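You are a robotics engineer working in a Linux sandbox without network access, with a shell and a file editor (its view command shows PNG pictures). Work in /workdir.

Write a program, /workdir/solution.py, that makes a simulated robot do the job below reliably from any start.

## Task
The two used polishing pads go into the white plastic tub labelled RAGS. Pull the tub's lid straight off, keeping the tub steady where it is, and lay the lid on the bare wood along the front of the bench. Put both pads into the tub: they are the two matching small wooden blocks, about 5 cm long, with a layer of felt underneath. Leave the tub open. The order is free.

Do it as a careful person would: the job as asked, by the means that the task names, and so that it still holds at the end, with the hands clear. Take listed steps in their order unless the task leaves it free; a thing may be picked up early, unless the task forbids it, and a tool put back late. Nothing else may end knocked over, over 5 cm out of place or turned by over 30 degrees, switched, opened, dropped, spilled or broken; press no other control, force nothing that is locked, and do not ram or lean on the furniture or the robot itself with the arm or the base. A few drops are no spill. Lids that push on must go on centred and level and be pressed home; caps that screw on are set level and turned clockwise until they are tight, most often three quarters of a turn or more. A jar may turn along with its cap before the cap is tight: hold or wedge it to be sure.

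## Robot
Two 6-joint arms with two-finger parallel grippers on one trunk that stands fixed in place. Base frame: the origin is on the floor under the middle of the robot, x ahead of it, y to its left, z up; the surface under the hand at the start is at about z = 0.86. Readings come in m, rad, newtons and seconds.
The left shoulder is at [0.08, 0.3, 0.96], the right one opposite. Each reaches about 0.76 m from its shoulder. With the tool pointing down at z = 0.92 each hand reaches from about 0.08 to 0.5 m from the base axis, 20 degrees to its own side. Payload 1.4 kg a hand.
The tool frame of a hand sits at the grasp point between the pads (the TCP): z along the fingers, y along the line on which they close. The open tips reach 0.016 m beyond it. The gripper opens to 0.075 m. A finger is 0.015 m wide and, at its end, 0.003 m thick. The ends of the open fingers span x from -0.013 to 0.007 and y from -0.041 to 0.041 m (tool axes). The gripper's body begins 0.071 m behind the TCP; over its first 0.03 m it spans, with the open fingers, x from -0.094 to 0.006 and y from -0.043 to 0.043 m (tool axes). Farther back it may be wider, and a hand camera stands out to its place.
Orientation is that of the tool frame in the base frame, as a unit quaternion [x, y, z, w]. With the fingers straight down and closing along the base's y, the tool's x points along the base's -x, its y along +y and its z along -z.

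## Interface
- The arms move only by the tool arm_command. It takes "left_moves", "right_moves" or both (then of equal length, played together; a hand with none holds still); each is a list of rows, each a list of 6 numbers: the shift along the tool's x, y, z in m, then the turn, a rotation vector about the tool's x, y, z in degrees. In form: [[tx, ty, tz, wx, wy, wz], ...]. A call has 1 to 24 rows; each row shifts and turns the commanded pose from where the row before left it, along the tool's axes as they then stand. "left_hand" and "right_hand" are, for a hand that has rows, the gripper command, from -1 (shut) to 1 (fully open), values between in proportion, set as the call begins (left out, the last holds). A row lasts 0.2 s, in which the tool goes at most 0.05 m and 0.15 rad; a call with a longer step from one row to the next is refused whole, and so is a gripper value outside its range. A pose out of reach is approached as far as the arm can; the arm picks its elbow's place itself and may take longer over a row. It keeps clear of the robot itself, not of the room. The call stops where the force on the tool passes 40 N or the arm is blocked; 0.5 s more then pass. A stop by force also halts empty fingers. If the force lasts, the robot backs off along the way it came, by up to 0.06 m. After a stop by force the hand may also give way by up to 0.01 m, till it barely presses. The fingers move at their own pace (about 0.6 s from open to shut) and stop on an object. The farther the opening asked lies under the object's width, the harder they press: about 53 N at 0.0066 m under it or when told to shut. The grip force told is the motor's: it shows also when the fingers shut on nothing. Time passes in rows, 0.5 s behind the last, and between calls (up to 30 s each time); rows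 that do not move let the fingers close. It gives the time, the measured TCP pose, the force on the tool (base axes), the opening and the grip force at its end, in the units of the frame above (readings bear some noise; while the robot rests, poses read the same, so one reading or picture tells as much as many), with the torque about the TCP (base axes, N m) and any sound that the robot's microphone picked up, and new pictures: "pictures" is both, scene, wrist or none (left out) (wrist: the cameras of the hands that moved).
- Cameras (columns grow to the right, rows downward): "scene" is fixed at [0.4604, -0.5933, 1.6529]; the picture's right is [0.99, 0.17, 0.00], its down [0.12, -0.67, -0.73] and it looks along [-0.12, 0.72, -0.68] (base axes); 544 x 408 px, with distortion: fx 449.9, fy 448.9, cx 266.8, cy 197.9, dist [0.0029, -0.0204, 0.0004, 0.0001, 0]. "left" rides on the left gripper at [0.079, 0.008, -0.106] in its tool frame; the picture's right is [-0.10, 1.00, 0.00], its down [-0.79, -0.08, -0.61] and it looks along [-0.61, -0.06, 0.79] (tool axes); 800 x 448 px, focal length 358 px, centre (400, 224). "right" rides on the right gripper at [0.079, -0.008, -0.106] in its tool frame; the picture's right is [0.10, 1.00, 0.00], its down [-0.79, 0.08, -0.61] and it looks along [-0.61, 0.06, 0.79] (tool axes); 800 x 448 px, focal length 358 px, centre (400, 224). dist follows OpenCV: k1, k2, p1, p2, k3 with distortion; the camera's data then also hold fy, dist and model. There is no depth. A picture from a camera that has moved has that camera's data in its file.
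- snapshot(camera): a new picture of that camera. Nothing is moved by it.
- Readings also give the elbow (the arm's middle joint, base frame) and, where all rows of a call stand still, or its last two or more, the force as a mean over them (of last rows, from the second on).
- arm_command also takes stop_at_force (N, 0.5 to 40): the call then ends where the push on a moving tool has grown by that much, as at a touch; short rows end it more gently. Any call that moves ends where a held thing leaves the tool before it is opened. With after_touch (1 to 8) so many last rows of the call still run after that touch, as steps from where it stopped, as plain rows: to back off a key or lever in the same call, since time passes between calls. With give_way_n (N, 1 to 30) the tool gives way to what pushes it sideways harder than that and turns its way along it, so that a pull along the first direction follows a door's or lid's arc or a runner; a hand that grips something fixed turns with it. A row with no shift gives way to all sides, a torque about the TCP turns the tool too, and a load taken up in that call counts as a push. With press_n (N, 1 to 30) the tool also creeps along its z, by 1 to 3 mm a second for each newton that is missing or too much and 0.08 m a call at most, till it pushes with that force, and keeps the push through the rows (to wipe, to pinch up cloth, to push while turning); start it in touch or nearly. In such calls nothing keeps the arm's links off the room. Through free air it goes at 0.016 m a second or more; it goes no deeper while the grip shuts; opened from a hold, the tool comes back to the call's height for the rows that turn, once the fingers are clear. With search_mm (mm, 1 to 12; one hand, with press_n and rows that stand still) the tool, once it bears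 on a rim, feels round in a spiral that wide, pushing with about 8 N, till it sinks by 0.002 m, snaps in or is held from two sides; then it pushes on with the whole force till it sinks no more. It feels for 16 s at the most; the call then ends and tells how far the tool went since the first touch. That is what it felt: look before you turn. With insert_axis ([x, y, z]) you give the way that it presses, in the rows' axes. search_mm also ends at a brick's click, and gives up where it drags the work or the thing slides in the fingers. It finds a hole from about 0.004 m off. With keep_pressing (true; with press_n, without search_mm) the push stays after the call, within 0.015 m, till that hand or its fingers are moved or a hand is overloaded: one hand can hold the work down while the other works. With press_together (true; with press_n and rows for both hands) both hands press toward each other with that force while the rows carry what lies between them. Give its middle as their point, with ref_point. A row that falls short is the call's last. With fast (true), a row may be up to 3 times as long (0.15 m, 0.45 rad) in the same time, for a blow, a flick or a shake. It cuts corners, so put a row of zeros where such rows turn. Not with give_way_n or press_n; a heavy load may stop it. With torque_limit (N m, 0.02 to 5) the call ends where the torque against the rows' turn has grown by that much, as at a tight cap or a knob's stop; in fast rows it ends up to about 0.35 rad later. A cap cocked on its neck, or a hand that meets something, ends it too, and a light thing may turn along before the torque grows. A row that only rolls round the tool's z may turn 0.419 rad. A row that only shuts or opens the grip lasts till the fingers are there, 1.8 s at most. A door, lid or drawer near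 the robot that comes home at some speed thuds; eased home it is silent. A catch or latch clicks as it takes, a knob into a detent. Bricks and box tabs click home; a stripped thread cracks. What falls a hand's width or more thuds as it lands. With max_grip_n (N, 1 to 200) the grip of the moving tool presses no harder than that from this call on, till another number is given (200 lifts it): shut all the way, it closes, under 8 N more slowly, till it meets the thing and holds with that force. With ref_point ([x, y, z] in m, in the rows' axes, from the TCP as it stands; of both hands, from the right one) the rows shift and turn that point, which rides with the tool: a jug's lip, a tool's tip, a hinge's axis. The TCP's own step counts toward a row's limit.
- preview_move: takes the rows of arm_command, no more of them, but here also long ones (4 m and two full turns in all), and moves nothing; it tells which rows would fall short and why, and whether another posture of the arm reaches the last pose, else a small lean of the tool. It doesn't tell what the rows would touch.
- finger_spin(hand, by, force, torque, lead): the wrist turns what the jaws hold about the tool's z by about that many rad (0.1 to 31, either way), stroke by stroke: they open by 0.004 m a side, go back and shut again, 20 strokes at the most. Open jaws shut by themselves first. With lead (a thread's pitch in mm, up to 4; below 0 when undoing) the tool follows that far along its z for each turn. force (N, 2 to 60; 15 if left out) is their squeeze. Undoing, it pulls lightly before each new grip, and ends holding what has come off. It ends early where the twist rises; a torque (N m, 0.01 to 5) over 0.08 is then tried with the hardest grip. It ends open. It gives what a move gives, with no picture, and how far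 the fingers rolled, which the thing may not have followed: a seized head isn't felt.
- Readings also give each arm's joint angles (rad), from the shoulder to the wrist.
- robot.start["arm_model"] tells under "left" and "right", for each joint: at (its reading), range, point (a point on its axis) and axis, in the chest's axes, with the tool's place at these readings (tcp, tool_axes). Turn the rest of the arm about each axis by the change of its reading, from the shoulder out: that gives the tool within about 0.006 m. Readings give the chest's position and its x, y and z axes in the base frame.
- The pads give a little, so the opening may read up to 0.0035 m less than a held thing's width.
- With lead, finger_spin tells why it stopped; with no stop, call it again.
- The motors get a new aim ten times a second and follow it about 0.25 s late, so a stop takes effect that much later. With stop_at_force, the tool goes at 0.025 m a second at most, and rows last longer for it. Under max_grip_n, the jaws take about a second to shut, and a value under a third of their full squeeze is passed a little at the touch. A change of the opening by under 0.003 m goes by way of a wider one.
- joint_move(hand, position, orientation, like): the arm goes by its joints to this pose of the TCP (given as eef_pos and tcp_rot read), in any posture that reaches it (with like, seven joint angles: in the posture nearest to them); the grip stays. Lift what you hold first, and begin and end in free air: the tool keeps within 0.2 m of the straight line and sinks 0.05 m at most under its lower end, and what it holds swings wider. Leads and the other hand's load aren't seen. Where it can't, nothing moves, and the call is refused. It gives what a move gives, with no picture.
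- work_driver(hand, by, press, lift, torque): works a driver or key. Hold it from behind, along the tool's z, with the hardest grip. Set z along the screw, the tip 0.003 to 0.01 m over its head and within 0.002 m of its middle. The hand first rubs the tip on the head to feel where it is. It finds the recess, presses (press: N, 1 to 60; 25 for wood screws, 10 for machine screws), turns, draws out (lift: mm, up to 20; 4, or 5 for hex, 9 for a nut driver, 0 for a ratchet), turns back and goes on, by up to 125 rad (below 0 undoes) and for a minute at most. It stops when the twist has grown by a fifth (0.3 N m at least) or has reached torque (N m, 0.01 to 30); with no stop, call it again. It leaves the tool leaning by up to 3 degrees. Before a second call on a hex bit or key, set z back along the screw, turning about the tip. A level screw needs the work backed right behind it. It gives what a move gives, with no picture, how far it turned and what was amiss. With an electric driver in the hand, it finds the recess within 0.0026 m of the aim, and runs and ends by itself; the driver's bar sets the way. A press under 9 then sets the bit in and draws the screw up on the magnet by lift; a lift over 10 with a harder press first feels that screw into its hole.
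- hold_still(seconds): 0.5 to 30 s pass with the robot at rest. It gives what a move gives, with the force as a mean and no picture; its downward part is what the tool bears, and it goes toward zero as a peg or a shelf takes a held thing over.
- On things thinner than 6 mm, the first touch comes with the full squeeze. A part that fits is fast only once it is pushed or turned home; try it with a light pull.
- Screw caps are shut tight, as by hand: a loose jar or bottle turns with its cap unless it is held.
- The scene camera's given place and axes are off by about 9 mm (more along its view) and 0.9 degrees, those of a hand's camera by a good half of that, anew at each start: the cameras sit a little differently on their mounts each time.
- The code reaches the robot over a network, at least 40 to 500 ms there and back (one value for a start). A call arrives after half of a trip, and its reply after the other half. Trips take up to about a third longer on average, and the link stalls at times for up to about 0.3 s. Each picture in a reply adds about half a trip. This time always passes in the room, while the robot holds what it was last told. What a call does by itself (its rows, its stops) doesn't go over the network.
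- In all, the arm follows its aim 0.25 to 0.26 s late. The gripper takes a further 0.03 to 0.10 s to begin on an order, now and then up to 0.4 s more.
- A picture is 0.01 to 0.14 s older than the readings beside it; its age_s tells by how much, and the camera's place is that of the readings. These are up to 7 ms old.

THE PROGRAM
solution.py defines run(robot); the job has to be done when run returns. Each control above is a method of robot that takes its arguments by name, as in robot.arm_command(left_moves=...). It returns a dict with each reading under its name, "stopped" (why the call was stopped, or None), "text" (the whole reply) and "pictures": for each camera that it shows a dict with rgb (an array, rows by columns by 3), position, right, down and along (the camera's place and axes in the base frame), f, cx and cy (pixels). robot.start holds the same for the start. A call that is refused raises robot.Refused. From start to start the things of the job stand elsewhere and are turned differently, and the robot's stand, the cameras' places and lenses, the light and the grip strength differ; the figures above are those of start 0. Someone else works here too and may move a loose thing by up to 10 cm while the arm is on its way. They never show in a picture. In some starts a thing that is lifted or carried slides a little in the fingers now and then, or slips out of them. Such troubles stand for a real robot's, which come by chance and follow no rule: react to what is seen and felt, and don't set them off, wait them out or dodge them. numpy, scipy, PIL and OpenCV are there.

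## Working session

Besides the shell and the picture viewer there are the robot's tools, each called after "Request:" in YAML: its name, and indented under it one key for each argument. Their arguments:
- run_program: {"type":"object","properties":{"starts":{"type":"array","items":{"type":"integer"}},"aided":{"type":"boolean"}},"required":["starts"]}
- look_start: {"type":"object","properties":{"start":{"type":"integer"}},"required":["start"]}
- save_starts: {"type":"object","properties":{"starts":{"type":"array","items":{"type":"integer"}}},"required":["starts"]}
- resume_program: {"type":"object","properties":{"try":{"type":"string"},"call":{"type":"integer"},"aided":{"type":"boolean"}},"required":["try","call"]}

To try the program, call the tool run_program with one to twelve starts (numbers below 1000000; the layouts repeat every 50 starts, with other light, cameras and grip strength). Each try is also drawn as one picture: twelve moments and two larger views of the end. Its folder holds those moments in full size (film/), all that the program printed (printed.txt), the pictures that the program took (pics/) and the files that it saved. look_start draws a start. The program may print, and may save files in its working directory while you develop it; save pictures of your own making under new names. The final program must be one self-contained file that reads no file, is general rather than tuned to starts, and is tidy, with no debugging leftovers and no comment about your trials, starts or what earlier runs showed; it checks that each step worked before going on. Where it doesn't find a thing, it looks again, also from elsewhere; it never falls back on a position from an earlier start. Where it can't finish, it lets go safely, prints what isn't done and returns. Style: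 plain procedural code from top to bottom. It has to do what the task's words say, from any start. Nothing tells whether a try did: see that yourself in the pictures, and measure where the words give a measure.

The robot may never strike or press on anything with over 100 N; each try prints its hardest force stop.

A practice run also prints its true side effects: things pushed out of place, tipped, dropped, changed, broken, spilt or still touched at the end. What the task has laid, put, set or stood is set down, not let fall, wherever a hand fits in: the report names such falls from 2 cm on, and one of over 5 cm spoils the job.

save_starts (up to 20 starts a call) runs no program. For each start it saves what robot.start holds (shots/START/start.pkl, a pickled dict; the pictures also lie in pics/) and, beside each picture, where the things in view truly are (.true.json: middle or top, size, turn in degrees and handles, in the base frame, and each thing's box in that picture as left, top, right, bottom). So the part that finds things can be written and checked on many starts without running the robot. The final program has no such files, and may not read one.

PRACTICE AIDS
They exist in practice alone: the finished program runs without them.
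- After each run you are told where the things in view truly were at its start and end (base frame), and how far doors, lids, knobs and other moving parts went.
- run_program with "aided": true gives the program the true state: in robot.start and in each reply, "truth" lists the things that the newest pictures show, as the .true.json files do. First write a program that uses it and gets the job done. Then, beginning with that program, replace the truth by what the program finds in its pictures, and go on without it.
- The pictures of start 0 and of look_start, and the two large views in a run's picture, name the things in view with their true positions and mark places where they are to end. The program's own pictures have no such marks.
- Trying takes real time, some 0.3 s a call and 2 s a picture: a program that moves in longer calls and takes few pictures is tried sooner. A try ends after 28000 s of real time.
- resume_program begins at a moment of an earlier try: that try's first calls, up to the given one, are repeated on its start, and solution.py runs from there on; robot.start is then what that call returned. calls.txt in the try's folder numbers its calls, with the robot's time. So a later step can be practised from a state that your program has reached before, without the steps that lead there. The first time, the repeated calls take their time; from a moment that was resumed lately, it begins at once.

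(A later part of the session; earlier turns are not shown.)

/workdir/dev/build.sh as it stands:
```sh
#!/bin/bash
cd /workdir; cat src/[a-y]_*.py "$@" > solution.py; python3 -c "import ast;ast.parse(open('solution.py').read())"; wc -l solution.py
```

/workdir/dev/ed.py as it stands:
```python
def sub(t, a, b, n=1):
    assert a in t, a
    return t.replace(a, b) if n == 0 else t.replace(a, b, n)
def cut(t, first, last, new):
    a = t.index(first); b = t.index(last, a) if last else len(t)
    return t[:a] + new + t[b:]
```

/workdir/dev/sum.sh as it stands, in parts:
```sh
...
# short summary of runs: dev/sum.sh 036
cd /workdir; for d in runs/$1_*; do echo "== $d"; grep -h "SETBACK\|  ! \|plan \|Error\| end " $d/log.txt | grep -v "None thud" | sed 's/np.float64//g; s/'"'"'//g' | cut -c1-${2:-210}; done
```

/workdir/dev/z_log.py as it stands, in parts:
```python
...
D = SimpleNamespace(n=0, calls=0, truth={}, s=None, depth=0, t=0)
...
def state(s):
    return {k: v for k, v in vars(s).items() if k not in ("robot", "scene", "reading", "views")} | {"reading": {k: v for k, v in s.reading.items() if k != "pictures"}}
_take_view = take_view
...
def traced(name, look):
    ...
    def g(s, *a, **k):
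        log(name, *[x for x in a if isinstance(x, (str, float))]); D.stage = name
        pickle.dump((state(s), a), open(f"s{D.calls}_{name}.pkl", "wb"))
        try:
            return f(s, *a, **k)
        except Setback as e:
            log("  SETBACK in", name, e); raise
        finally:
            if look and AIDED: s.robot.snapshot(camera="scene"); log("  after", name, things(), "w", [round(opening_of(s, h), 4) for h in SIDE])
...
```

```bash
cd /workdir && cat src/d_plans.py src/e_looks.py
```

```text
# ---------------------------------------------------------------- planning

PRISING_HEIGHT = RIM - 0.0105
BACKING_HEIGHT = RIM - 0.02
BRACE_OPENING = 0.004
PRISING_TRIES = ((7, -0.06), (10, -0.06), (10, -0.11), (10, -0.01), (13, -0.08), (13, -0.03))
STAND_OFF = 0.09
DEEP_BITE = 0.02
FORK_OPENING = 0.026

Hold = namedtuple("Hold", "face R shift height")


def shortfall(value, wanted):
    return np.maximum(1 - value / wanted, 0) ** 2


def strain(s, hand, p, R, wanted):
    """Zero where the arm takes these true poses with the wanted slack, and growing as the slack runs out."""
    return shortfall(slack(arm_angles(hand, *as_read(s, hand, p, R))), wanted)


def repitched(hold, pitch):
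    """The same hold with the fingers at another pitch."""
    R = hold.R
    return hold._replace(R=attitude(np.arctan2(R[1, 2], R[0, 2]), pitch, np.sign(R[2, 1]) * np.pi / 2))


def wall(s, face):
    """Inward normal of one of the tub's four walls and its distance from the tub's middle."""
    return heading(s.tub[2] + face * np.pi / 2), TUB_HALF[face % 2]


def off_wall(s, hold, distance):
    """The tool's pose with the fingertips that far short of a wall, and the hold's shift to the left of its middle.

    From afar the tool stands a little aside, so that its camera sees more of the tub.
    """
    R = hold.R
    inward, half = wall(s, hold.face)
    left = np.cross(UP, inward)
    corners = (finger_points(BRACE_OPENING)[:4] - TIP) @ np.swapaxes(R, -1, -2)
    lead = (corners @ inward).max(-1, keepdims=True)
    weights = np.exp((corners @ inward - lead) / 0.001)
    offset = (corners @ left * weights).sum(-1, keepdims=True) / weights.sum(-1, keepdims=True)
    touch = on_bench(s.tub, hold.height - BENCH) + (hold.shift - offset) * left - (half + lead) * inward - R @ TIP
    way = (0.65 * R[..., 2] + 0.35 * inward) * [1, 1, 0]
    return touch - distance * way / length(way)[..., None] + np.clip(distance - 0.02, 0, 0.04) * R[..., 0], R


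def best_hold(s, hand, face, shift, prises):
    """The best way for a hand to press on a wall, with its cost."""
    if prises:
        skew, pitch, roll = combinations(np.radians(np.arange(-30, 31, 5)), PRISING_TRIES[0][1], [1, -1])
        cost = (skew / 0.3) ** 2
    else:
        skew, pitch, roll = combinations(np.radians(np.arange(-78, 79, 6)), np.linspace(-0.1, 0.5, 7), [1, -1])
        cost = (skew / 1.15) ** 4 + 2 * pitch ** 2 + 9 * (skew * roll > 0.6) + 9 * (pitch > np.cos(skew))
    R = attitude(s.tub[2] + face * np.pi / 2 + skew, pitch, roll * np.pi / 2)
    hold = Hold(face, R, shift, PRISING_HEIGHT if prises else BACKING_HEIGHT)
    q, q_back = (arm_angles(hand, *off_wall(s, hold, distance)) for distance in (0, STAND_OFF))
    torques = joint_torques(hand, q, PRISING_TRIES[-1][0] * wall(s, face)[0])
    cost += 4 * shortfall(slack(q), 0.3) + 2 * shortfall(slack(q_back), 0.2)
    cost += 4 * shortfall(slack(q + torques / JOINT_STIFFNESS), 0.2)
    cost += 20 * np.maximum(np.abs(torques / JOINT_TORQUE).max(-1) - 0.7, 0) ** 2
    for angles in (q, q_back):
        centres, radii = arm_spheres(hand, angles, BRACE_OPENING)
        gap = np.minimum(room_gap(s, centres, radii).min(-1), tub_gap(s, centres, radii)[:, FINGER_POINTS:].min(-1))
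        cost += 4 * shortfall(gap, 0.025)
    return cost.min(), hold._replace(R=R[cost.argmin()])


def plan_brace(s):
    """Choose the hand that lifts the lid, its wall, and how both hands meet the tub."""
    plans = []
    for hand in SIDE:
        for face in range(4):
            for share in (-1, -0.5, 0, 0.5, 1):
                shift = share * (TUB_HALF[1 - face % 2] - 0.036)
                cost, hold = best_hold(s, hand, face, shift, True)
                back_cost, back_hold = best_hold(s, OTHER[hand], face + 2, -shift, False)
                cost += back_cost + 0.4 * share ** 2 + s.spent.count(hand)
                holds = {hand: hold, OTHER[hand]: back_hold}
                plans.append(SimpleNamespace(cost=cost, hand=hand, inward=wall(s, face)[0], holds=holds))
    return min(plans, key=lambda plan: plan.cost)


def other_pads(s, pad):
    return sorted(s.pads, key=lambda other: length((other - pad)[:2]))[1:]


def plan_grasp(s, hand, pad, like=None):
    """The best way for a hand to take a pad, much like an earlier grasp if one is given."""
    quarter, twist, pitch, short = combinations(
        range(4), np.linspace(-0.48, 0.48, 9), np.radians(np.arange(37, 106, 4)), [0, 0.012])
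    azimuth = pad[2] + quarter * np.pi / 2 + twist
    R = attitude(azimuth, pitch)
    p = on_bench(pad, 0.011) - R @ TIP + (0.008 * np.cos(pitch) - short)[:, None] * heading(azimuth)
    cost = quarter % 2 * (0.8 + 100 * short) + 60 * short + 12 * twist ** 2 + 2 * (pitch - 1.15) ** 2
    if like:
        cost += 100 * np.maximum(length(turn_vector(like.R.T @ R)) - 0.15, 0)
    for position in (p, p - 0.06 * R[..., 2]):
        centres, radii = arm_spheres(hand, arm_angles(hand, position, R), FULL_OPENING)
        cost += 4 * strain(s, hand, position, R, 0.25) + 3 * shortfall(tub_gap(s, centres, radii).min(-1), 0.04)
        cost += 3 * shortfall(room_gap(s, centres, radii)[:, 12:].min(-1), 0.02)
        cost += 2 * shortfall(pads_gap(other_pads(s, pad), centres, radii).min(-1), 0.015)
    i = cost.argmin()
    ends = on_bench(pad, PAD_SIZE[2] / 2) + np.outer([-0.011, 0.011], heading(pad[2]))
    return SimpleNamespace(cost=cost[i], hand=hand, p=p[i], R=R[i], azimuth=azimuth[i], pitch=pitch[i],
                           load=np.column_stack([(ends - p[i]) @ R[i], [0.024, 0.024]]),
                           width=PAD_SIZE[1 - quarter[i] % 2])


def pad_view_pose(s, pad, grasp):
    """A pose near the grasp from which the hand's camera looks well down on the pad."""
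    swing, steeper, lift, back = combinations(
        [-0.4, -0.2, 0, 0.2, 0.4], [-0.15, 0, 0.15, 0.3, 0.45], [-0.02, 0, 0.025], [0.09, 0.11, 0.13, 0.15])
    R = attitude(grasp.azimuth + swing, grasp.pitch + steeper)
    p = on_bench(pad, PAD_SIZE[2] / 2) - lift[:, None] * R[..., 0] - back[:, None] * R[..., 2]
    gaze = p + R @ s.mount[grasp.hand][0] - on_bench(pad)
    centres, radii = arm_spheres(grasp.hand, arm_angles(grasp.hand, p, R), FULL_OPENING)
    cost = swing ** 2 + steeper ** 2 + 5 * back + 3 * lift + 10 * shortfall(gaze[:, 2] / length(gaze), 0.65)
    cost += 4 * strain(s, grasp.hand, p, R, 0.2) + 3 * shortfall(tub_gap(s, centres, radii).min(-1), 0.05)
    cost += 3 * shortfall(room_gap(s, centres, radii).min(-1), 0.035)
    return p[cost.argmin()], R[cost.argmin()]


def tub_view_pose(s, hand, azimuth):
    """A pose short of the tub from which the hand's camera sees it beside the fingers and what they hold."""
    back, pitch, swing, aside = combinations(
        [0.12, 0.14, 0.17, 0.2], [0.65, 0.8, 0.95], [-0.5, -0.25, 0, 0.25, 0.5], [-1.2, -0.9, -0.6, 0.6, 0.9, 1.2])
    R = attitude(azimuth + swing + aside, pitch)
    p = on_bench(s.tub, TUB_HEIGHT + 0.07) - back[:, None] * heading(azimuth + swing)
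    loops = np.vstack([rounded_loop(TUB_HALF, 0.018, height, (2, 2, 1))[0] for height in (0, TUB_HEIGHT)])
    eye, axes = s.mount[hand]
    seen = ((place(on_bench(s.tub), spin(2, s.tub[2]), loops) - p[:, None]) @ R - eye) @ axes
    across, down = np.abs(seen[..., 0] / seen[..., 2]), seen[..., 1] / seen[..., 2]
    missed = (across < 0.3 + 1.1 * np.maximum(down, 0)) | (across > 1) | (np.abs(down) > 0.55)
    centres, radii = arm_spheres(hand, arm_angles(hand, p, R), FULL_OPENING)
    cost = 6 * missed.mean(1) + 4 * strain(s, hand, p, R, 0.2) + 5 * back + (swing + aside) ** 2
    cost += 4 * shortfall(tub_gap(s, centres, radii).min(-1), 0.06)
    return p[cost.argmin()], R[cost.argmin()]


def plan_release(s, hand, load, width):
    """The best way to hold a pad inside the tub, as deep as the hand fits with room to spare."""
    bearing = np.arctan2(s.tub[1] - 0.3 * SIDE[hand], s.tub[0] - 0.06)
    azimuth, pitch, roll, depth, short = combinations(
        bearing + np.linspace(-0.8, 0.8, 9), np.radians(np.arange(12, 70, 8)), np.linspace(-1.5, 1.5, 7),
        [-0.008, 0.002, 0.015, 0.03, 0.045], [0, 0.012])
    R = attitude(azimuth, pitch, roll)
    p = on_bench(s.tub, TUB_HEIGHT - depth) - R @ load[:, :3].mean(0) - short[:, None] * heading(azimuth)
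    above = p + (depth + 0.055)[:, None] * UP
    cost = 0.3 * roll ** 2 - 12 * depth + 0.3 * (pitch - 0.9) ** 2
    cost += 3 * strain(s, hand, p, R, 0.25) + 3 * strain(s, hand, above, R, 0.25)
    centres, radii = arm_spheres(hand, arm_angles(hand, p, R), width + 0.008, load)
    cost += 8 * shortfall(tub_gap(s, centres, radii, hollow=True).min(-1), 0.018)
    cost += 3 * shortfall(room_gap(s, centres, radii).min(-1), 0.025)
    i = cost.argmin()
    return SimpleNamespace(cost=cost[i], p=p[i], R=R[i], above=above[i], azimuth=azimuth[i])


def lid_spheres(lid, p, R):
    """Spheres, in tool axes, that cover a lid at (x, y, yaw) on the tub when the tool holds it at this pose."""
    grid = np.column_stack(combinations(*np.outer(LID_HALF - 0.008, [-1, -0.5, 0, 0.5, 1]), 0))
    points = place(on_bench(lid, TUB_HEIGHT + LID_THICKNESS / 2), spin(2, lid[2]), grid)
    return np.column_stack([(points - p) @ R, np.full(len(points), 0.008)])


def lay_poses(spots, level, half, shift):
    """Tool poses for laying the lid at spots (x, y, azimuth): its far edge down, its near edge down, the finger out.

    level is the tool's attitude when the lid is level and points along x; half is its half length that way.
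    """
    ahead, left = heading(spots[..., 2]), heading(spots[..., 2] + np.pi / 2)
    far_edge = np.concatenate([spots[..., :2], 0 * spots[..., 2:] + BENCH], -1) + half * ahead + shift * left
    span = 2 * half - DEEP_BITE
    poses = []
    for pitch, back, height in ((0.5, span * np.cos(0.5), span * np.sin(0.5) + 0.006),
                                (0.5, 2 * half - 0.018, 0.014), (0.7, 2 * half + 0.008, 0.013)):
        R = spin(2, spots[..., 2]) @ spin(1, pitch) @ level
        poses.append((far_edge - back * ahead + height * UP - R @ TIP, R))
    return poses


def not_bare(s, points):
    """From 0 to 1: how unlike bare wood the latest views show these points of the bench."""
    doubt = np.full(points.shape[:-1], 0.03)
    for view in s.views:
        pixels = project(view, points)
        strange = sample(view.colour, pixels)[..., WARM] < 0.6 * wood_colour(s, view)[WARM]
        doubt = np.where(in_sight(view, pixels), strange, doubt)
    return doubt


def plan_lay(s, hand, level, face, shift):
    """The nearest free place on the bare wood at which the hand can lay the lid: (x, y, azimuth)."""
    half = np.roll(LID_HALF, face)
    spots = np.column_stack(combinations(s.strip + np.array([-0.015, 0, 0.015]), np.arange(-0.6, 0.56, 0.02),
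                                         np.linspace(-1.6, 1.6, 17)))
    outline = rounded_loop(half, 0.022, 0, (3, 3, 1))[0]
    footprint = place(np.column_stack([spots[:, :2], np.full(len(spots), BENCH)]), spin(2, spots[:, 2]), outline)
    cost = 3 * np.abs(spots[:, 1] - s.tub[1]) + 15 * np.abs(footprint[..., 0] - s.strip).max(1)
    cost += 10 * shortfall(pads_gap(s.pads, footprint, 0).min(1), 0.07)
    cost += 10 * shortfall(tub_gap(s, footprint, 0).min(1), 0.07)
    cost += 10 * not_bare(s, footprint + 0.3 * (footprint - footprint.mean(1, keepdims=True))).mean(1)
    for p, R in lay_poses(spots, level, half[0], shift):
        q = arm_angles(hand, p, R)
        centres, radii = arm_spheres(hand, q, FORK_OPENING)
        cost += 4 * shortfall(slack(q), 0.25) + 5 * shortfall(tub_gap(s, centres, radii).min(-1), 0.06)
        cost += 5 * shortfall(pads_gap(s.pads, centres, radii).min(-1), 0.04)
        cost += 3 * shortfall(room_gap(s, centres, radii)[:, FINGER_POINTS:].min(-1), 0.015)
    return spots[cost.argmin()]


# ---------------------------------------------------------------- looking


def find_mount(s, hand):
    """The pose of a hand's camera in tool axes, from where it sees its own fingers."""
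    view = make_view(s.robot.start["pictures"][hand])
    p, R = tool_pose(s, hand)
    camera = (view.camera[0] - p) @ R, R.T @ view.camera[1]
    points, directions = finger_edges(opening_of(s, hand))
    pixels, normals = edge_pixels(view, points, directions, camera)
    strength = cv2.GaussianBlur(edge_profiles(view, pixels, normals, 50)[1], (9, 1), 2)
    shifts = np.column_stack(combinations(*[np.linspace(-0.015, 0.015, 41)] * 3))
    offsets = shifts @ edge_jacobian(view, points, normals, camera)[:, 3:].T
    columns = np.clip(np.round(2 * (offsets + 50)), 0, strength.shape[1] - 1).astype(int)
    step = np.r_[0, 0, 0, shifts[strength[np.arange(len(points)), columns].mean(1).argmax()]]
    step = fit_camera(view, lambda eye: (points, directions), camera, step, (4, 3, 2, 2), (0.028, 0.02))[1]
    return nudged(camera, step)


def take_view(s, camera, target=None):
    """A new view from a camera, with the parts of the robot marked that may cover the target."""
    view = make_view(s.robot.snapshot(camera=camera)["pictures"][camera])
    if camera in SIDE:
        p, R = tool_pose(s, camera)
        view.camera = p + R @ s.mount[camera][0], R @ s.mount[camera][1]
    else:
        view.camera = view.camera[0] + s.scene_shift, view.camera[1]
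    depth = 2 if target is None else (target - view.camera[0]) @ view.camera[1][:, 2]
    hide_robot(s, view, camera, depth)
    return view


def sight(s, hand, view, edges, guesses, reach=0.02, shifts=0):
    """The best fit of an outline in a hand's view near any guess: its score and the tool's pose in the thing's axes."""
    p, R = true_pose(s, hand)
    eye, axes = s.mount[hand]
    believed = SimpleNamespace(camera=(p + R @ eye, R @ axes))
    maps = edge_maps(view, 3)
    rough = []
    for guess in guesses:
        camera = camera_at(believed, guess)
        rough += [(score, camera, step)
                  for score, step in rough_fits(view, maps, edges, camera, reach, 3, [-0.08, -0.03, 0.03, 0.08], shifts)]
    fits = []
    for _, camera, step in sorted(rough, key=lambda fit: -fit[0])[:12]:
        score, step = fit_camera(view, edges, camera, step, (7, 5, 4, 3, 2, 2), (0.07, 0.025))
        fits.append((score, nudged(camera, step)))
    score, (t, R) = max(fits, key=lambda fit: fit[0])
    return score, (t - R @ axes.T @ eye, R @ axes.T)


def seen_place(s, hand, relative):
    """The (x, y, yaw) of a thing, from the tool's pose in its axes and the arm's readings."""
    p, R = tool_pose(s, hand)
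    M = R @ relative[1].T
    yaw = np.arctan2(M[1, 0] - M[0, 1], M[0, 0] + M[1, 1])
    return np.r_[(p - spin(2, yaw) @ relative[0])[:2], yaw]


def note_error(s, hand, thing, relative):
    """Remember how far a hand truly is from its readings, given its pose in a thing's axes."""
    p, R = tool_pose(s, hand)
    s.error[hand] = on_bench(thing) + spin(2, thing[2]) @ relative[0] - p, spin(2, thing[2]) @ relative[1] @ R.T


def nearby(thing, span):
    offsets = np.linspace(-span, span, 2 * round(span / 0.018) + 1)
    return thing + np.column_stack(combinations(offsets, offsets, 0))


def sight_tub(s, hands, edges, span):
    """Find the tub with the hands' cameras within span of where it is expected; returns how far off it was."""
    relatives = {}
    for hand in hands:
        view = take_view(s, hand, on_bench(s.tub, TUB_HEIGHT))
        score, relatives[hand] = sight(s, hand, view, edges, nearby(s.tub, span), 0.028)
        if score < TUB_SCORE:
            raise Setback(f"the {hand} camera does not show the tub where it was expected")
    offsets = np.array([seen_place(s, hand, relatives[hand]) for hand in hands]) - s.tub
    offsets[:, 2] = wrap(offsets[:, 2])
    if length(np.ptp(offsets[:, :2], axis=0)) > 0.05 or np.abs(offsets[:, 2]).max() > 0.25:
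        raise Setback("the cameras disagree on where the tub stands")
    offset = offsets.mean(0) * [1, 1, 0] * (span > 0.02)
    s.tub = s.tub + offset
    for hand in hands:
        note_error(s, hand, s.tub, relatives[hand])
    return offset


def sight_pad(s, hand, pad, span):
    """Find a pad with a hand's camera within span of where it is expected; returns its (x, y, yaw)."""
    view = take_view(s, hand, on_bench(pad))
    guesses = [pad]
    if span:
        around = np.arange(-span, span, 0.003)
        guesses = find_pads(s, view, bench_grid(pad[0] + around, pad[1] + around))[:1]
        forget_error(s, hand)
    if guesses:
        score, relative = sight(s, hand, view, pad_edges, guesses, 0.012, np.linspace(-0.03, 0.03, 7))
        if score > PAD_SCORE:
            pad = seen_place(s, hand, relative)
            note_error(s, hand, pad, relative)
            return pad
    raise Setback(f"the {hand} camera does not show the pad where it was expected")


def strip_grid(s, step):
    return bench_grid(s.strip + np.arange(-0.14, 0.17, step), np.arange(-0.7, 0.6, step))


def lid_is_loose(s):
    return "pop" in s.heard


def find_tub(s, view):
    """Note where a view shows the bare wood and the tub; tells whether it shows both."""
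    s.strip = s.strip or find_strip(view)
    if s.strip is None:
        return False
    outlines = [shut_tub_edges] * (not s.lid_off) + [open_tub_edges] * lid_is_loose(s)
    fits = [(*fit, edges) for edges in outlines for fit in search(view, edges, strip_grid(s, 0.01), TUB_HEIGHT, 8)]
    fits = [fit for fit in fits if fit[0] > TUB_SCORE]
    if fits:
        _, s.tub, s.tub_edges = max(fits, key=lambda fit: fit[0])
        hide_tub(view, s.tub)
        s.views = [view]
    return bool(fits)


def find_lid(s, view):
    """Note where a view shows the lid lying on the bench, if it does."""
    if lid_is_loose(s) and s.lid is None:
        fits = search(view, lid_edges, strip_grid(s, 0.01), LID_THICKNESS)
        if fits and fits[0][0] > LID_SCORE:
            s.lid, s.lid_off = fits[0][1], True


def overlook(s, hand, aside):
    """A view of the bare wood from a hand's camera, set right by the tub where that shows in it."""
    forget_error(s, hand)
    p = np.array([max((s.strip or 0) - 0.22, 0.24), aside, 1.08])
    travel(s, hand, p, attitude(0.5 * np.arctan2(aside - 0.3 * SIDE[hand], 0.3), 1.08), rest=2,
           openings={hand: BRACE_OPENING})
    view = take_view(s, hand)
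    if s.tub is not None:
        score, (p, R) = sight(s, hand, view, s.tub_edges, nearby(s.tub, 0.04), 0.06)
        if score > TUB_SCORE:
            p, R = on_bench(s.tub) + spin(2, s.tub[2]) @ p, spin(2, s.tub[2]) @ R
            view.camera = p + R @ s.mount[hand][0], R @ s.mount[hand][1]
            hide_tub(view, s.tub)
    return view


def overlooks(s):
    """Views of the bare wood from one place after the other, for as long as more are asked for."""
    for hand, aside in (("right", -0.18), ("left", 0.15), ("right", -0.42), ("left", 0.42)):
        if not len(s.load[hand]):
            yield overlook(s, hand, aside)
            park(s, hand)


def look_for_tub(s):
    """Draw the empty hands back and find the tub, with the hands' cameras if the scene camera doesn't show it."""
    for hand in SIDE:
        back_off(s, hand)
    for hand in SIDE:
        if not len(s.load[hand]):
            park(s, hand)
    if not find_tub(s, take_view(s, "scene")) and not any(find_tub(s, view) for view in overlooks(s)):
        raise Setback("the tub is not to be seen")


def look_over_bench(s):
    """Note where the pads and the loose lid lie on the bench, from more places till all have been seen."""
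    find_lid(s, s.views[0])
    pads = []
    for view in overlooks(s):
        s.views.append(view)
        find_lid(s, view)
        places = strip_grid(s, 0.005)
        for pad in find_pads(s, view, places[length(places - view.camera[0]) < 0.6]):
            if all(length((pad - other)[:2]) > 0.04 for other in pads):
                pads.append(pad)
        s.pads = sorted(pads, key=lambda pad: missed_at(s, pad))
        if sum(missed_at(s, pad) < 2 for pad in pads) + s.stowed >= 2 and (s.lid is not None or not lid_is_loose(s)):
            break


def missed_at(s, pad):
    """How often a pad has been sought in vain at this place."""
    return sum(length((pad - miss)[:2]) < 0.035 for miss in s.misses)
```

```bash
cd /workdir && cat src/f_job.py
```

```text
# ---------------------------------------------------------------- the lid


def take_hold(s, hand, name, width, open_to):
    """Shut the fingers on a thing of that width; on anything else, or nothing, they open again."""
    set_grip(s, hand, 0)
    if abs(opening_of(s, hand) + 0.001 - width) > 0.003 + 0.06 * width:
        set_grip(s, hand, open_to)
        raise Setback(f"the {hand} hand did not get hold of the {name}")
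    s.held = SimpleNamespace(hand=hand, name=name, width=width, taken_at=true_pose(s, hand))


def check_hold(s):
    """Make sure that the held thing is still between the fingers."""
    held = s.held
    if opening_of(s, held.hand) < 0.0026:
        s.held, s.load[held.hand] = None, ()
        raise Setback(f"the {held.name} has slipped out of the {held.hand} hand")


def let_go(s, opening):
    hand, s.held = s.held.hand, None
    s.load[hand] = ()
    set_grip(s, hand, opening)


def brace_tub(s, plan):
    """Bring the fingertips of both hands against opposite walls, just under the lid's brim."""
    for hand, hold in plan.holds.items():
        travel(s, hand, *off_wall(s, hold, STAND_OFF), rest=2, openings={hand: BRACE_OPENING})
    offset = sight_tub(s, SIDE, shut_tub_edges, 0.054)
    if length(offset) > 0.045:
        raise Setback("the tub has been moved")
    s.scene_shift = s.scene_shift + offset
    for view in s.views:
        view.camera = view.camera[0] + offset, view.camera[1]
    s.strip += offset[0]
    s.pads = [pad + offset for pad in s.pads]
    settle(s, {hand: off_wall(s, hold, 0.06) for hand, hold in plan.holds.items()}, tries=2)
    sight_tub(s, SIDE, shut_tub_edges, 0.018)


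def squeeze(s, plan, rests, force):
    """Press the tub between the hands, and a little down onto the bench; both must stay where they are."""
    press(s, rests, {plan.hand: force * plan.inward, OTHER[plan.hand]: -force * (plan.inward + 0.25 * UP)})
    if max(length(tool_pose(s, hand)[0] - arm_pose(hand, q)[0]) for hand, q in rests.items()) > 0.012:
        raise Setback("the fingers are sliding on the tub's walls")


def feel_wall(s, hand, face):
    """Correct where a hand is taken to be by the wall that its fingertips touch."""
    inward, half = wall(s, face)
    tips = place(*true_pose(s, hand), finger_points(opening_of(s, hand))[:4])
    shift, twist = s.error[hand]
    s.error[hand] = shift - (half + ((tips - on_bench(s.tub)) @ inward).max()) * inward, twist


def loosen_lid(s, plan):
    """Steady the tub between the hands and spread one pair of fingers under the brim till the lid pops.

    These fingers point a little upward, so that the lower one holds the wall down while the upper one lifts.
    """
    holds = plan.holds
    for force, pitch in PRISING_TRIES:
        holds = {**holds, plan.hand: repitched(holds[plan.hand], pitch)}
        for distance, tries, near in ((0.009, 3, 0.0015), (0, 2, 0.0025)):
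            settle(s, {hand: off_wall(s, hold, distance) for hand, hold in holds.items()}, tries=tries, near=near)
        rests = {hand: posture(s, hand) for hand in SIDE}
        try:
            squeeze(s, plan, rests, 4)
            if not lid_is_loose(s):
                squeeze(s, plan, rests, force)
            for opening in (0.011, 0.015, 0.02):
                if not lid_is_loose(s):
                    set_grip(s, plan.hand, opening, rest=1)
            squeeze(s, plan, rests, 2)
            for hand, hold in holds.items():
                feel_wall(s, hand, hold.face)
        finally:
            press(s, rests, {hand: np.zeros(3) for hand in SIDE})
        if lid_is_loose(s):
            return
        shift_hand(s, plan.hand, -0.008 * plan.inward, rest=0)
        set_grip(s, plan.hand, BRACE_OPENING, rest=1)
    raise Setback("the lid has not come loose")


def lift_lid(s, plan):
    """Pinch the loose lid's brim and pull it straight up, then take it deeper between the fingers."""
    hand, inward = plan.hand, plan.inward
    hold = repitched(plan.holds[hand], 0)._replace(height=RIM + LID_THICKNESS / 2)
    R = hold.R
    shift_hand(s, hand, -0.02 * inward, 0.007, rest=0)
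    glide(s, {hand: as_read(s, hand, *off_wall(s, hold, 0.02))}, openings={hand: FORK_OPENING})
    for distance in (0.01, -0.0015):
        settle(s, {hand: off_wall(s, hold, distance)}, tries=2)
    take_hold(s, hand, "lid", LID_THICKNESS, FORK_OPENING)
    p = true_pose(s, hand)[0]
    s.lid_grip = spin(2, -s.tub[2] - hold.face * np.pi / 2) @ R, hold.face, hold.shift
    s.load[hand] = lid_spheres(s.tub, p, R)
    shift_hand(s, hand, 0.025 * UP)
    check_hold(s)
    shift_hand(s, hand, -0.022 * inward, rest=0)
    settle(s, {hand: (p - 0.022 * inward + 0.001 * UP, R)}, tries=2)
    let_go(s, FORK_OPENING)
    settle(s, {hand: (p - 0.006 * inward, R)}, tries=2)
    take_hold(s, hand, "lid", LID_THICKNESS, FORK_OPENING)
    s.load[hand] = lid_spheres(s.tub - 0.022 * inward, *true_pose(s, hand))
    shift_hand(s, hand, 0.035 * UP)
    check_hold(s)


def lay_lid(s):
    """Carry the lid to the bare wood, set its far edge down, lower its near edge and slip the finger out."""
    hand = s.held.hand
    park(s, OTHER[hand])
    level, face, shift = s.lid_grip
    spot = plan_lay(s, hand, level, face, shift)
    far_down, near_down, finger_out = lay_poses(spot, level, LID_HALF[face % 2], shift)
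    s.error[hand] = s.error[hand][0] * UP, np.eye(3)
    travel(s, hand, far_down[0] + 0.035 * UP, far_down[1], step=0.025)
    check_hold(s)
    s.lid_off = True
    settle(s, {hand: (far_down[0] - 0.005 * UP, far_down[1])}, tries=1)
    let_go(s, FORK_OPENING)
    for p, R in (near_down, finger_out, (finger_out[0] - 0.05 * finger_out[1][:, 2], finger_out[1])):
        glide(s, {hand: as_read(s, hand, p, R)}, 0.008)


def take_off_lid(s):
    plan = plan_brace(s)
    brace_tub(s, plan)
    s.spent.append(plan.hand)
    loosen_lid(s, plan)
    lift_lid(s, plan)
    lay_lid(s)


# ---------------------------------------------------------------- the pads


def pick_pad(s, pad):
    """Take a pad with the hand that can best bring it to the tub."""
    grasps = [plan_grasp(s, hand, pad) for hand in SIDE]
    grasp = min(grasps, key=lambda g: g.cost + plan_release(s, g.hand, g.load, g.width).cost)
    hand = grasp.hand
    park(s, OTHER[hand])
    s.misses.append(pad)
    for _ in range(3):
        travel(s, hand, *pad_view_pose(s, pad, grasp), rest=2, openings={hand: FULL_OPENING})
        expected, earlier = pad, grasp
        pad = sight_pad(s, hand, pad, 0.07)
        grasp = plan_grasp(s, hand, pad)
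        if length((pad - expected)[:2]) < 0.045 and length(turn_vector(grasp.R.T @ earlier.R)) < 0.5:
            break
    settle(s, {hand: (grasp.p - 0.05 * grasp.R[:, 2], grasp.R)}, 0.015, tries=2, near=0.005)
    pad = sight_pad(s, hand, pad, 0)
    grasp = plan_grasp(s, hand, pad, grasp)
    s.pads = other_pads(s, pad)
    settle(s, {hand: (grasp.p - 0.035 * grasp.R[:, 2], grasp.R)}, tries=1, near=0.003)
    settle(s, {hand: (grasp.p, grasp.R)}, tries=2, near=0.003)
    take_hold(s, hand, "pad", grasp.width, FULL_OPENING)
    s.load[hand] = grasp.load
    s.misses.pop()
    shift_hand(s, hand, 0.04 * UP - 0.02 * grasp.R[:, 2], 0.015)
    check_hold(s)


def stow_pad(s):
    """Lower the held pad into the tub as far as the hand fits, and let go."""
    hand, width = s.held.hand, s.held.width
    forget_error(s, hand)
    release = plan_release(s, hand, s.load[hand], width)
    travel(s, hand, *tub_view_pose(s, hand, release.azimuth), rest=2)
    check_hold(s)
    sight_tub(s, [hand], open_tub_edges, 0.036)
    release = plan_release(s, hand, s.load[hand], width)
    travel(s, hand, release.above, release.R, step=0.02)
    settle(s, {hand: (release.above, release.R)}, tries=2, near=0.003)
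    check_hold(s)
    settle(s, {hand: (release.p, release.R)}, tries=1)
    if length(true_pose(s, hand)[0] - release.p) > 0.015:
        raise Setback("the pad did not get into the tub's mouth")
    s.stowed += 1
    let_go(s, width + 0.012)
    glide(s, {hand: as_read(s, hand, release.above, release.R)}, 0.015)


# ---------------------------------------------------------------- the job


def wake(robot):
    """The state of the job as it begins."""
    s = SimpleNamespace(robot=robot, reading=robot.start, heard="", scene_shift=np.zeros(3), views=[],
                        strip=None, tub=None, tub_edges=None, lid=None, pads=[], held=None, lid_grip=None,
                        lid_off=False, stowed=0, spent=[], misses=[])
    s.aim = {hand: tool_pose(s, hand) for hand in SIDE}
    s.error = {hand: (np.zeros(3), np.eye(3)) for hand in SIDE}
    s.sag = {hand: np.zeros(6) for hand in SIDE}
    s.load = {hand: () for hand in SIDE}
    s.mount = {hand: find_mount(s, hand) for hand in SIDE}
    return s


def work_on(s):
    """Look at how things stand and do the next part of the job; tells whether there was one."""
    if s.held:
        set_grip(s, s.held.hand, 0)
        check_hold(s)
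    look_for_tub(s)
    if s.held:
        (lay_lid if s.held.name == "lid" else stow_pad)(s)
        return True
    look_over_bench(s)
    if not s.lid_off:
        take_off_lid(s)
    elif s.pads and s.stowed < 2:
        pick_pad(s, s.pads[0])
        stow_pad(s)
    else:
        return False
    return True


def run(robot):
    s = wake(robot)
    find_tub(s, take_view(s, "scene"))
    glide(s, {hand: (s.aim[hand][0] + 0.025 * UP, s.aim[hand][1]) for hand in SIDE}, rest=0)
    for _ in range(12):
        try:
            if not work_on(s):
                break
        except Setback as trouble:
            print(trouble)
    for hand in SIDE:
        park(s, hand)
```

```bash
cd /workdir && python3 - <<'E'
exec(open('dev/ed.py').read())
t=open('dev/z_log.py').read()
t=sub(t,'''    return {k: v for k, v in vars(s).items() if k not in ("robot", "scene", "reading", "views")} | {"reading": {k: v for k, v in s.reading.items() if k != "pictures"}}''','''    return {k: v for k, v in vars(s).items() if k not in ("robot", "scene", "reading", "views", "tub_edges")} | {"reading": {k: v for k, v in s.reading.items() if k != "pictures"}}''')
t=sub(t,'''pickle.dump((state(s), a), open(f"s{D.calls}_{name}.pkl", "wb"))''','''pickle.dump((state(s), [x for x in a if isinstance(x, np.ndarray)]), open(f"s{D.calls}_{name}.pkl", "wb"))''')
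open('dev/z_log.py','w').write(t)
E
dev/build.sh dev/z_log.py
```

```text
1487 solution.py
```

Request:
run_program:
  starts: [6]
  aided: true

```text
start 6: the program ran to its end; ended at 217 s after 125 calls; force stops 0; side effects: none; picture: runs/037_start6/film.png
truly, at the start (base frame, m): white tub middle [0.546, -0.062, 0.935], turned 10.0 degrees; felt oil pad middle [0.52, -0.186, 0.874], turned -160.0 degrees; felt wax pad middle [0.413, -0.148, 0.874], turned 69.0 degrees; white tub lid middle [0.546, -0.062, 1.014], turned 10.0 degrees; second new fret middle [0.701, 0.415, 0.894], slid to 0.0 (shut 0.0, open 0.002); sanding block middle [0.715, 0.22, 0.878], turned -2.0 degrees; steel screw dish middle [0.695, -0.165, 0.872], turned -90.0 degrees; oil dish middle [0.695, 0.13, 0.874], turned -90.0 degrees; practice fingerboard middle [0.745, 0.415, 0.875], turned -90.0 degrees; fret hammer middle [0.775, 0.325, 0.87], turned 0.0 degrees; bone nut blank middle [0.735, 0.045, 0.866], turned -82.0 degrees; D tuning key middle [0.799, 0.115, 0.905], turned to -0.0 degrees (shut 0.0, open 360.0)
truly, at the end (base frame, m): white tub middle [0.551, -0.064, 0.935], turned 12.0 degrees; bench front strip top [0.505, -0.7, 0.86], turned -90.0 degrees; felt wax pad middle [0.549, -0.063, 0.878], turned 35.0 degrees; white tub lid middle [0.501, 0.147, 0.863], turned 88.0 degrees
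truly, parts that move: second new fret slides from 0 (shut) to 2 (open) mm: 0 at the start, 0 to 0 on the way, 0 at the end; D tuning key turns from 0 (shut) to 360 (open) degrees: -0 at the start, -0 to -0 on the way, -0 at the end; A tuning key turns from 0 (shut) to 360 (open) degrees: -0 at the start, -0 to -0 on the way, -0 at the end; low E tuning key turns from 0 (shut) to 360 (open) degrees: -0 at the start, -0 to -0 on the way, -0 at the end; first new fret slides from 0 (shut) to 2 (open) mm: 0 at the start, 0 to 0 on the way, 0 at the end; pickup selector switch turns from -22 (shut) to 22 (open) degrees: -0 at the start, -0 to -0 on the way, -0 at the end
the right camera does not show the pad where it was expected
```

```bash
cd /workdir && cat runs/037_start6/log.txt | sed 's/np.float64//g; s/array//g' | cut -c1-220
```

```text
[1 t=0]   v01 search shut_tub_edges [0.62, 0.3, 0.28] [ 0.55  -0.077  0.181]
[2 t=2] look_for_tub
[5 t=8]   v02 search shut_tub_edges [0.62, 0.31, 0.3] [ 0.55  -0.077  0.181]
[5 t=8] look_over_bench
[7 t=12]   v03 sight right shut_tub_edges score 0.54 at [ 0.542 -0.051  0.197] vs truth [-4. 11.] 1deg dz 10.7 tilt 0.4 (0.7s)
[7 t=12]   v03 pads 2: 0.48[  4. -18.   3.] 0.40[  3. -16.   1.] 0.25FALSE[0.53 0.11 1.62] 0.20FALSE[0.59 0.1  1.1 ]
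[7 t=12]   plan 0.09 left {'left': (-80, 'skew', 0, 'pitch', -0.06, 'roll', 1, 'shift', 0.0, 'half', 0.047), 'right': (100, 'skew', -36, 'pitch', -0.0, 'roll', 1, 'shift', -0.0, 'half', 0.047)}
[7 t=12] brace_tub
[11 t=26]   v04 sight left shut_tub_edges score 0.51 at [ 0.546 -0.059  0.178] vs truth [-0.  3.] 0deg dz -4.5 tilt 1.2 (0.7s)
[12 t=26]   v05 sight right shut_tub_edges score 0.61 at [ 0.543 -0.06   0.199] vs truth [-3.  2.] 1deg dz 3.1 tilt 2.0 (0.8s)
[14 t=31]   settle 2 {'left': ([ 1., -0., -2.]), 'right': ([ 0., -0.,  1.])}
[15 t=31]   v06 sight left shut_tub_edges score 0.51 at [ 0.546 -0.064  0.187] vs truth [ 0. -2.] 1deg dz -0.5 tilt 1.6 (0.3s)
[16 t=31]   v07 sight right shut_tub_edges score 0.65 at [ 0.544 -0.061  0.195] vs truth [-2.  1.] 1deg dz 2.4 tilt 2.1 (0.4s)
[17 t=31]   after brace_tub ite tub:[0.546, -0.062, 0.935]y10t0 tub lid:[0.546, -0.062, 1.014]y10t0 oil pad:[0.52, -0.186, 0.874]y-160t0 wax pad:[0.413, -0.148, 0.874]y69t0 w [0.0034, 0.0048]
[17 t=31] loosen_lid
[19 t=37]   settle 2 {'left': ([-0.,  0.,  1.]), 'right': ([-1., -0.,  1.])}
[21 t=39]   settle 2 {'left': ([-0.,  1.,  1.]), 'right': ([ 3., -3., -0.])}
[22 t=41]   press {'left': ([-0.8, -0.8,  0.8]), 'right': ([-0.2,  0.5,  0.4])} {'left': ([ 1.,  3., -2.]), 'right': ([ 2., -4., -2.])}
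[23 t=43]   press {'left': ([-1.4, -1.6,  1. ]), 'right': ([-0.8,  1.3,  0.2])} {'left': ([-2.,  6., -1.]), 'right': ([ 3., -7., -0.])}
[24 t=44]   grip left 0.011 -> 0.0113 0.1 true tcp [0.529 0.002 1.003]
[25 t=45]   grip left 0.015 -> 0.0153 0.0 true tcp [0.529 0.002 1.001]
[26 t=46]   grip left 0.02 -> 0.0202 0.0 true tcp [0.529 0.002 1.   ]
[27 t=48]   press {'left': ([ 0.1, -0.5, -1.9]), 'right': ([ 1. , -0.3,  1.4])} {'left': ([ 1.,  2., -2.]), 'right': ([-0., -1., -0.])}
[28 t=50]   press {'left': ([ 1.2,  1.1, -1.6]), 'right': ([ 1.2, -1.1,  3. ])} {'left': ([ 2., -0., -3.]), 'right': ([ 1., -0., -2.])}
[30 t=52]   grip left 0.004 -> 0.0046 0.0 true tcp [0.531 0.01  0.999]
[33 t=56]   settle 3 {'left': ([-0., -1., -0.]), 'right': ([-1., -1., -2.])}
[35 t=58]   settle 2 {'left': ([1., 1., 2.]), 'right': ([ 2., -0.,  2.])}
[36 t=60]   press {'left': ([-1.1, -0.8,  1. ]), 'right': ([-1.1,  1.5, -0.3])} {'left': ([-2.,  4.,  0.]), 'right': ([ 1., -3., -2.])}
[37 t=61]   press {'left': ([-2.1, -2.5,  1.3]), 'right': ([-2. ,  3.1, -0.7])} {'left': ([-1.,  8., -1.]), 'right': ([ 3., -9.,  1.])}
[38 t=63]    ! None pop
[38 t=63]   grip left 0.011 -> 0.0106 0.1 true tcp [0.53  0.001 1.004]
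[39 t=64]   press {'left': ([-0.5, -0. ,  2.4]), 'right': ([-0.1,  0.8, -0.3])} {'left': ([-1.,  1., -0.]), 'right': ([ 1., -2., -2.])}
[40 t=66]   press {'left': ([1. , 1.4, 1.9]), 'right': ([0.6, 0.1, 3. ])} {'left': ([ 0., -0., -2.]), 'right': ([-2.,  0., -1.])}
[41 t=66]   after loosen_lid ite tub:[0.551, -0.063, 0.935]y12t0 tub lid:[0.552, -0.063, 1.015]y11t0 oil pad:[0.52, -0.186, 0.874]y-160t0 wax pad:[0.413, -0.148, 0.874]y69t0 w [0.0106, 0.0048]
[41 t=66] lift_lid
[45 t=71]   settle 2 {'left': ([0., 1., 2.])}
[47 t=74]   settle 2 {'left': ([1., 1., 1.])}
[48 t=75]   grip left 0 -> 0.0057 54.5 true tcp [0.533 0.001 1.015]
[52 t=80]   settle 2 {'left': ([-1., -0.,  1.])}
[53 t=82]   grip left 0.026 -> 0.0258 0.1 true tcp [0.528 0.023 1.019]
[55 t=85]   settle 2 {'left': ([ 0.,  2., -1.])}
[56 t=86]   grip left 0 -> 0.0062 54.2 true tcp [0.532 0.009 1.014]
[58 t=88]   after lift_lid ite tub:[0.551, -0.064, 0.935]y12t0 tub lid:[0.546, -0.046, 1.031]y11t2 oil pad:[0.52, -0.186, 0.874]y-160t0 wax pad:[0.413, -0.148, 0.874]y69t0 w [0.0062, 0.0048]
[58 t=88] lay_lid
[60 t=94]   lay at [0.5  0.14 0.  ] strip 0.5
[63 t=105]   settle 1 {'left': ([1., 0., 1.])}
[64 t=106]   grip left 0.026 -> 0.026 0.3 true tcp [0.467 0.138 0.907]
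[68 t=112]   after lay_lid ite tub:[0.551, -0.064, 0.935]y12t0 tub lid:[0.501, 0.147, 0.863]y88t0 oil pad:[0.52, -0.186, 0.874]y-160t0 wax pad:[0.413, -0.148, 0.874]y69t0 w [0.026, 0.0048]
[68 t=112] look_for_tub
[70 t=116]   v08 search open_tub_edges [0.54, 0.3, 0.3] [ 0.549 -0.06   0.2  ]
[70 t=116] look_over_bench
[70 t=116]   v08 search lid_edges [0.47, 0.35, 0.34] [ 0.485  0.163 -0.003]
[72 t=120]   v09 sight right open_tub_edges score 0.55 at [ 0.541 -0.056  0.233] vs truth [-10.   8.] 1deg dz 8.0 tilt 0.7 (0.6s)
[72 t=120]   v09 search lid_edges [0.72, 0.41, 0.4] [0.49  0.147 1.566]
[72 t=120]   v09 pads 2: 0.39[-6.  4.  3.] 0.37[-2.  5.  2.] 0.25FALSE[0.56 0.14 1.62] 0.24FALSE[0.56 0.1  1.41]
[72 t=120] pick_pad
[72 t=120]   grasp left cost 12.41 az 5.59 pitch 0.72 w 0.052
[72 t=120]   grasp right cost 1.41 az 0.51 pitch 0.72 w 0.032
[72 t=120]   release left cost 0.15 depth -0.008 pitch 0.49
[72 t=120]   release right cost -0.05 depth 0.015 pitch 0.77
[74 t=125]   v10 pads 0: 0.15FALSE[ 0.6  -0.14  1.05] 0.15[32. -2.  3.] 0.13[ -6.  34. -10.] 0.13FALSE[ 0.61 -0.12  1.19]
[74 t=125]   SETBACK in pick_pad the right camera does not show the pad where it was expected
[75 t=125]   after pick_pad ite tub:[0.551, -0.064, 0.935]y12t0 tub lid:[0.501, 0.147, 0.863]y88t0 oil pad:[0.519, -0.274, 0.874]y-157t0 wax pad:[0.413, -0.148, 0.874]y69t0 w [0.026, 0.075]
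[75 t=125] look_for_tub
[77 t=129]   v11 search open_tub_edges [0.54, 0.32, 0.28] [ 0.549 -0.06   0.201]
[77 t=129] look_over_bench
[79 t=132]   v12 sight right open_tub_edges score 0.46 at [ 0.541 -0.06   0.204] vs truth [-10.   4.] -0deg dz 13.2 tilt 1.9 (0.6s)
[79 t=132]   v12 pads 2: 0.47[3. 0. 4.] 0.41[9. 2. 9.] 0.24FALSE[0.55 0.14 1.62] 0.24FALSE[0.55 0.09 1.47]
[79 t=132] pick_pad
[79 t=132]   grasp left cost 0.97 az 5.98 pitch 0.86 w 0.052
[79 t=132]   grasp right cost 0.18 az 1.27 pitch 0.86 w 0.032
[79 t=132]   release left cost 0.15 depth -0.008 pitch 0.49
[79 t=132]   release right cost -0.07 depth 0.015 pitch 0.77
[81 t=138]   v13 pads 2: 0.45[-0.  3.  3.] 0.32FALSE[ 0.39 -0.08  1.62] 0.23[ 1.  8. -6.] 0.22[-15.   5.  25.]
[81 t=138]   v13 sight right pad_edges score 0.46 at [ 0.415 -0.146  1.254] vs truth [2. 2.] 3deg dz -2.6 tilt 2.0 (0.2s)
[81 t=138]   grasp right cost 0.18 az 1.25 pitch 0.86 w 0.032
[83 t=141]   settle 2 {'right': ([-2.,  0., -0.])}
[84 t=141]   v14 sight right pad_edges score 0.44 at [ 0.415 -0.144  1.241] vs truth [2. 4.] 2deg dz -0.2 tilt 1.2 (0.2s)
[84 t=141]   grasp right cost 0.19 az 1.24 pitch 0.86 w 0.032
[85 t=143]   settle 1 {'right': ([ 1.,  1., -0.])}
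[86 t=145]   settle 1 {'right': ([ 1., -1.,  0.])}
[87 t=147]   grip right 0 -> 0.0312 53.5 true tcp [ 0.414 -0.147  0.884]
[89 t=149]   after pick_pad ite tub:[0.551, -0.064, 0.935]y12t0 tub lid:[0.501, 0.147, 0.863]y88t0 oil pad:[0.519, -0.274, 0.874]y-157t0 wax pad:[0.404, -0.16, 0.916]y69t2 w [0.026, 0.0311]
[89 t=149] stow_pad
[89 t=149]   release right cost -0.07 depth 0.015 pitch 0.77
[91 t=154]   v15 sight right open_tub_edges score 0.57 at [ 0.545 -0.06   0.235] vs truth [-6.  4.] 1deg dz 3.6 tilt 0.4 (0.4s)
[91 t=154]   release right cost -0.06 depth 0.015 pitch 0.77
[93 t=159]   settle 1 {'right': ([2., 1., 1.])}
[94 t=162]   settle 1 {'right': ([-1.,  2., -4.])}
[95 t=163]   grip right 0.044 -> 0.0441 0.0 true tcp [ 0.541 -0.059  1.002]
[97 t=165]   after stow_pad ite tub:[0.551, -0.064, 0.935]y12t0 tub lid:[0.501, 0.147, 0.863]y88t0 oil pad:[0.519, -0.274, 0.874]y-157t0 wax pad:[0.548, -0.063, 0.878]y32t0 w [0.026, 0.0441]
[97 t=165] look_for_tub
[100 t=170]   v16 search open_tub_edges [0.55, 0.32, 0.28] [ 0.549 -0.06   0.204]
[100 t=170] look_over_bench
[102 t=174]   v17 sight right open_tub_edges score 0.53 at [ 0.545 -0.054  0.222] vs truth [-6. 10.] 1deg dz 6.7 tilt 0.2 (0.6s)
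[102 t=174]   v17 pads 1: 0.50[-3.  4.  1.] 0.27FALSE[0.56 0.14 1.48] 0.26[-28.   9.  53.] 0.26FALSE[0.59 0.08 1.41]
[102 t=174] pick_pad
[102 t=174]   grasp left cost 20.05 az 5.37 pitch 0.65 w 0.052
[102 t=174]   grasp right cost 0.00 az 0.42 pitch 1.13 w 0.032
[102 t=174]   release left cost 0.15 depth -0.008 pitch 0.49
[102 t=174]   release right cost -0.09 depth 0.015 pitch 0.77
[104 t=178]   v18 pads 1: 0.40[-3.  1.  3.] 0.23[-8. -2.  1.] 0.21FALSE[ 0.6  -0.19  1.61] 0.16FALSE[ 0.53 -0.22  1.61]
[104 t=178]   v18 sight right pad_edges score 0.48 at [ 0.522 -0.272  0.418] vs truth [3. 2.] 1deg dz 8.7 tilt 2.6 (0.2s)
[104 t=178]   grasp right cost 0.00 az 0.42 pitch 1.13 w 0.032
[105 t=181]   settle 1 {'right': ([-2., -0., -1.])}
[106 t=181]   v19 sight right pad_edges score 0.46 at [ 0.523 -0.271  0.427] vs truth [4. 3.] 1deg dz 6.5 tilt 3.0 (0.2s)
[106 t=181]   grasp right cost 0.00 az 0.43 pitch 1.13 w 0.032
[107 t=183]   settle 1 {'right': ([0., 1., 1.])}
[108 t=185]   settle 1 {'right': ([-2.,  1., -2.])}
[109 t=187]   grip right 0 -> 0.0312 54.1 true tcp [ 0.52  -0.271  0.884]
[111 t=188]   after pick_pad ite tub:[0.551, -0.064, 0.935]y12t0 tub lid:[0.501, 0.147, 0.863]y88t0 oil pad:[0.508, -0.272, 0.916]y-158t2 wax pad:[0.548, -0.063, 0.878]y32t0 w [0.026, 0.0312]
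[111 t=188] stow_pad
[111 t=188]   release right cost -0.09 depth 0.015 pitch 0.77
[113 t=191]   v20 sight right open_tub_edges score 0.59 at [ 0.545 -0.06   0.24 ] vs truth [-6.  4.] 2deg dz 1.9 tilt 0.8 (0.4s)
[113 t=191]   release right cost -0.08 depth 0.015 pitch 0.77
[116 t=198]   settle 2 {'right': ([ 1.,  0., -7.])}
[117 t=200]   settle 1 {'right': ([-3., -1.,  2.])}
[118 t=203]    ! None thud
[118 t=203]   grip right 0.044 -> 0.0442 0.1 true tcp [ 0.536 -0.063  1.007]
[120 t=204]   after stow_pad ite tub:[0.551, -0.064, 0.935]y12t0 tub lid:[0.501, 0.147, 0.863]y88t0 oil pad:[0.553, -0.066, 0.906]y-159t0 wax pad:[0.549, -0.063, 0.878]y35t0 w [0.026, 0.0442]
[120 t=204] look_for_tub
[122 t=208]   v21 search open_tub_edges [0.54, 0.28, 0.25] [ 0.549 -0.06   0.201]
[122 t=208] look_over_bench
[124 t=212]   v22 sight right open_tub_edges score 0.55 at [ 0.544 -0.055  0.224] vs truth [-7.  9.] 1deg dz 7.0 tilt 0.2 (0.6s)
[124 t=212]   v22 pads 0: 0.25FALSE[0.56 0.15 1.48] 0.24FALSE[0.45 0.04 3.08] 0.23FALSE[0.56 0.1  1.41] 0.22FALSE[0.56 0.09 1.43]
[125 t=217] end ite tub:[0.551, -0.064, 0.935]y12t0 tub lid:[0.501, 0.147, 0.863]y88t0 oil pad:[0.553, -0.066, 0.906]y-159t0 wax pad:[0.549, -0.063, 0.878]y35t0
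```

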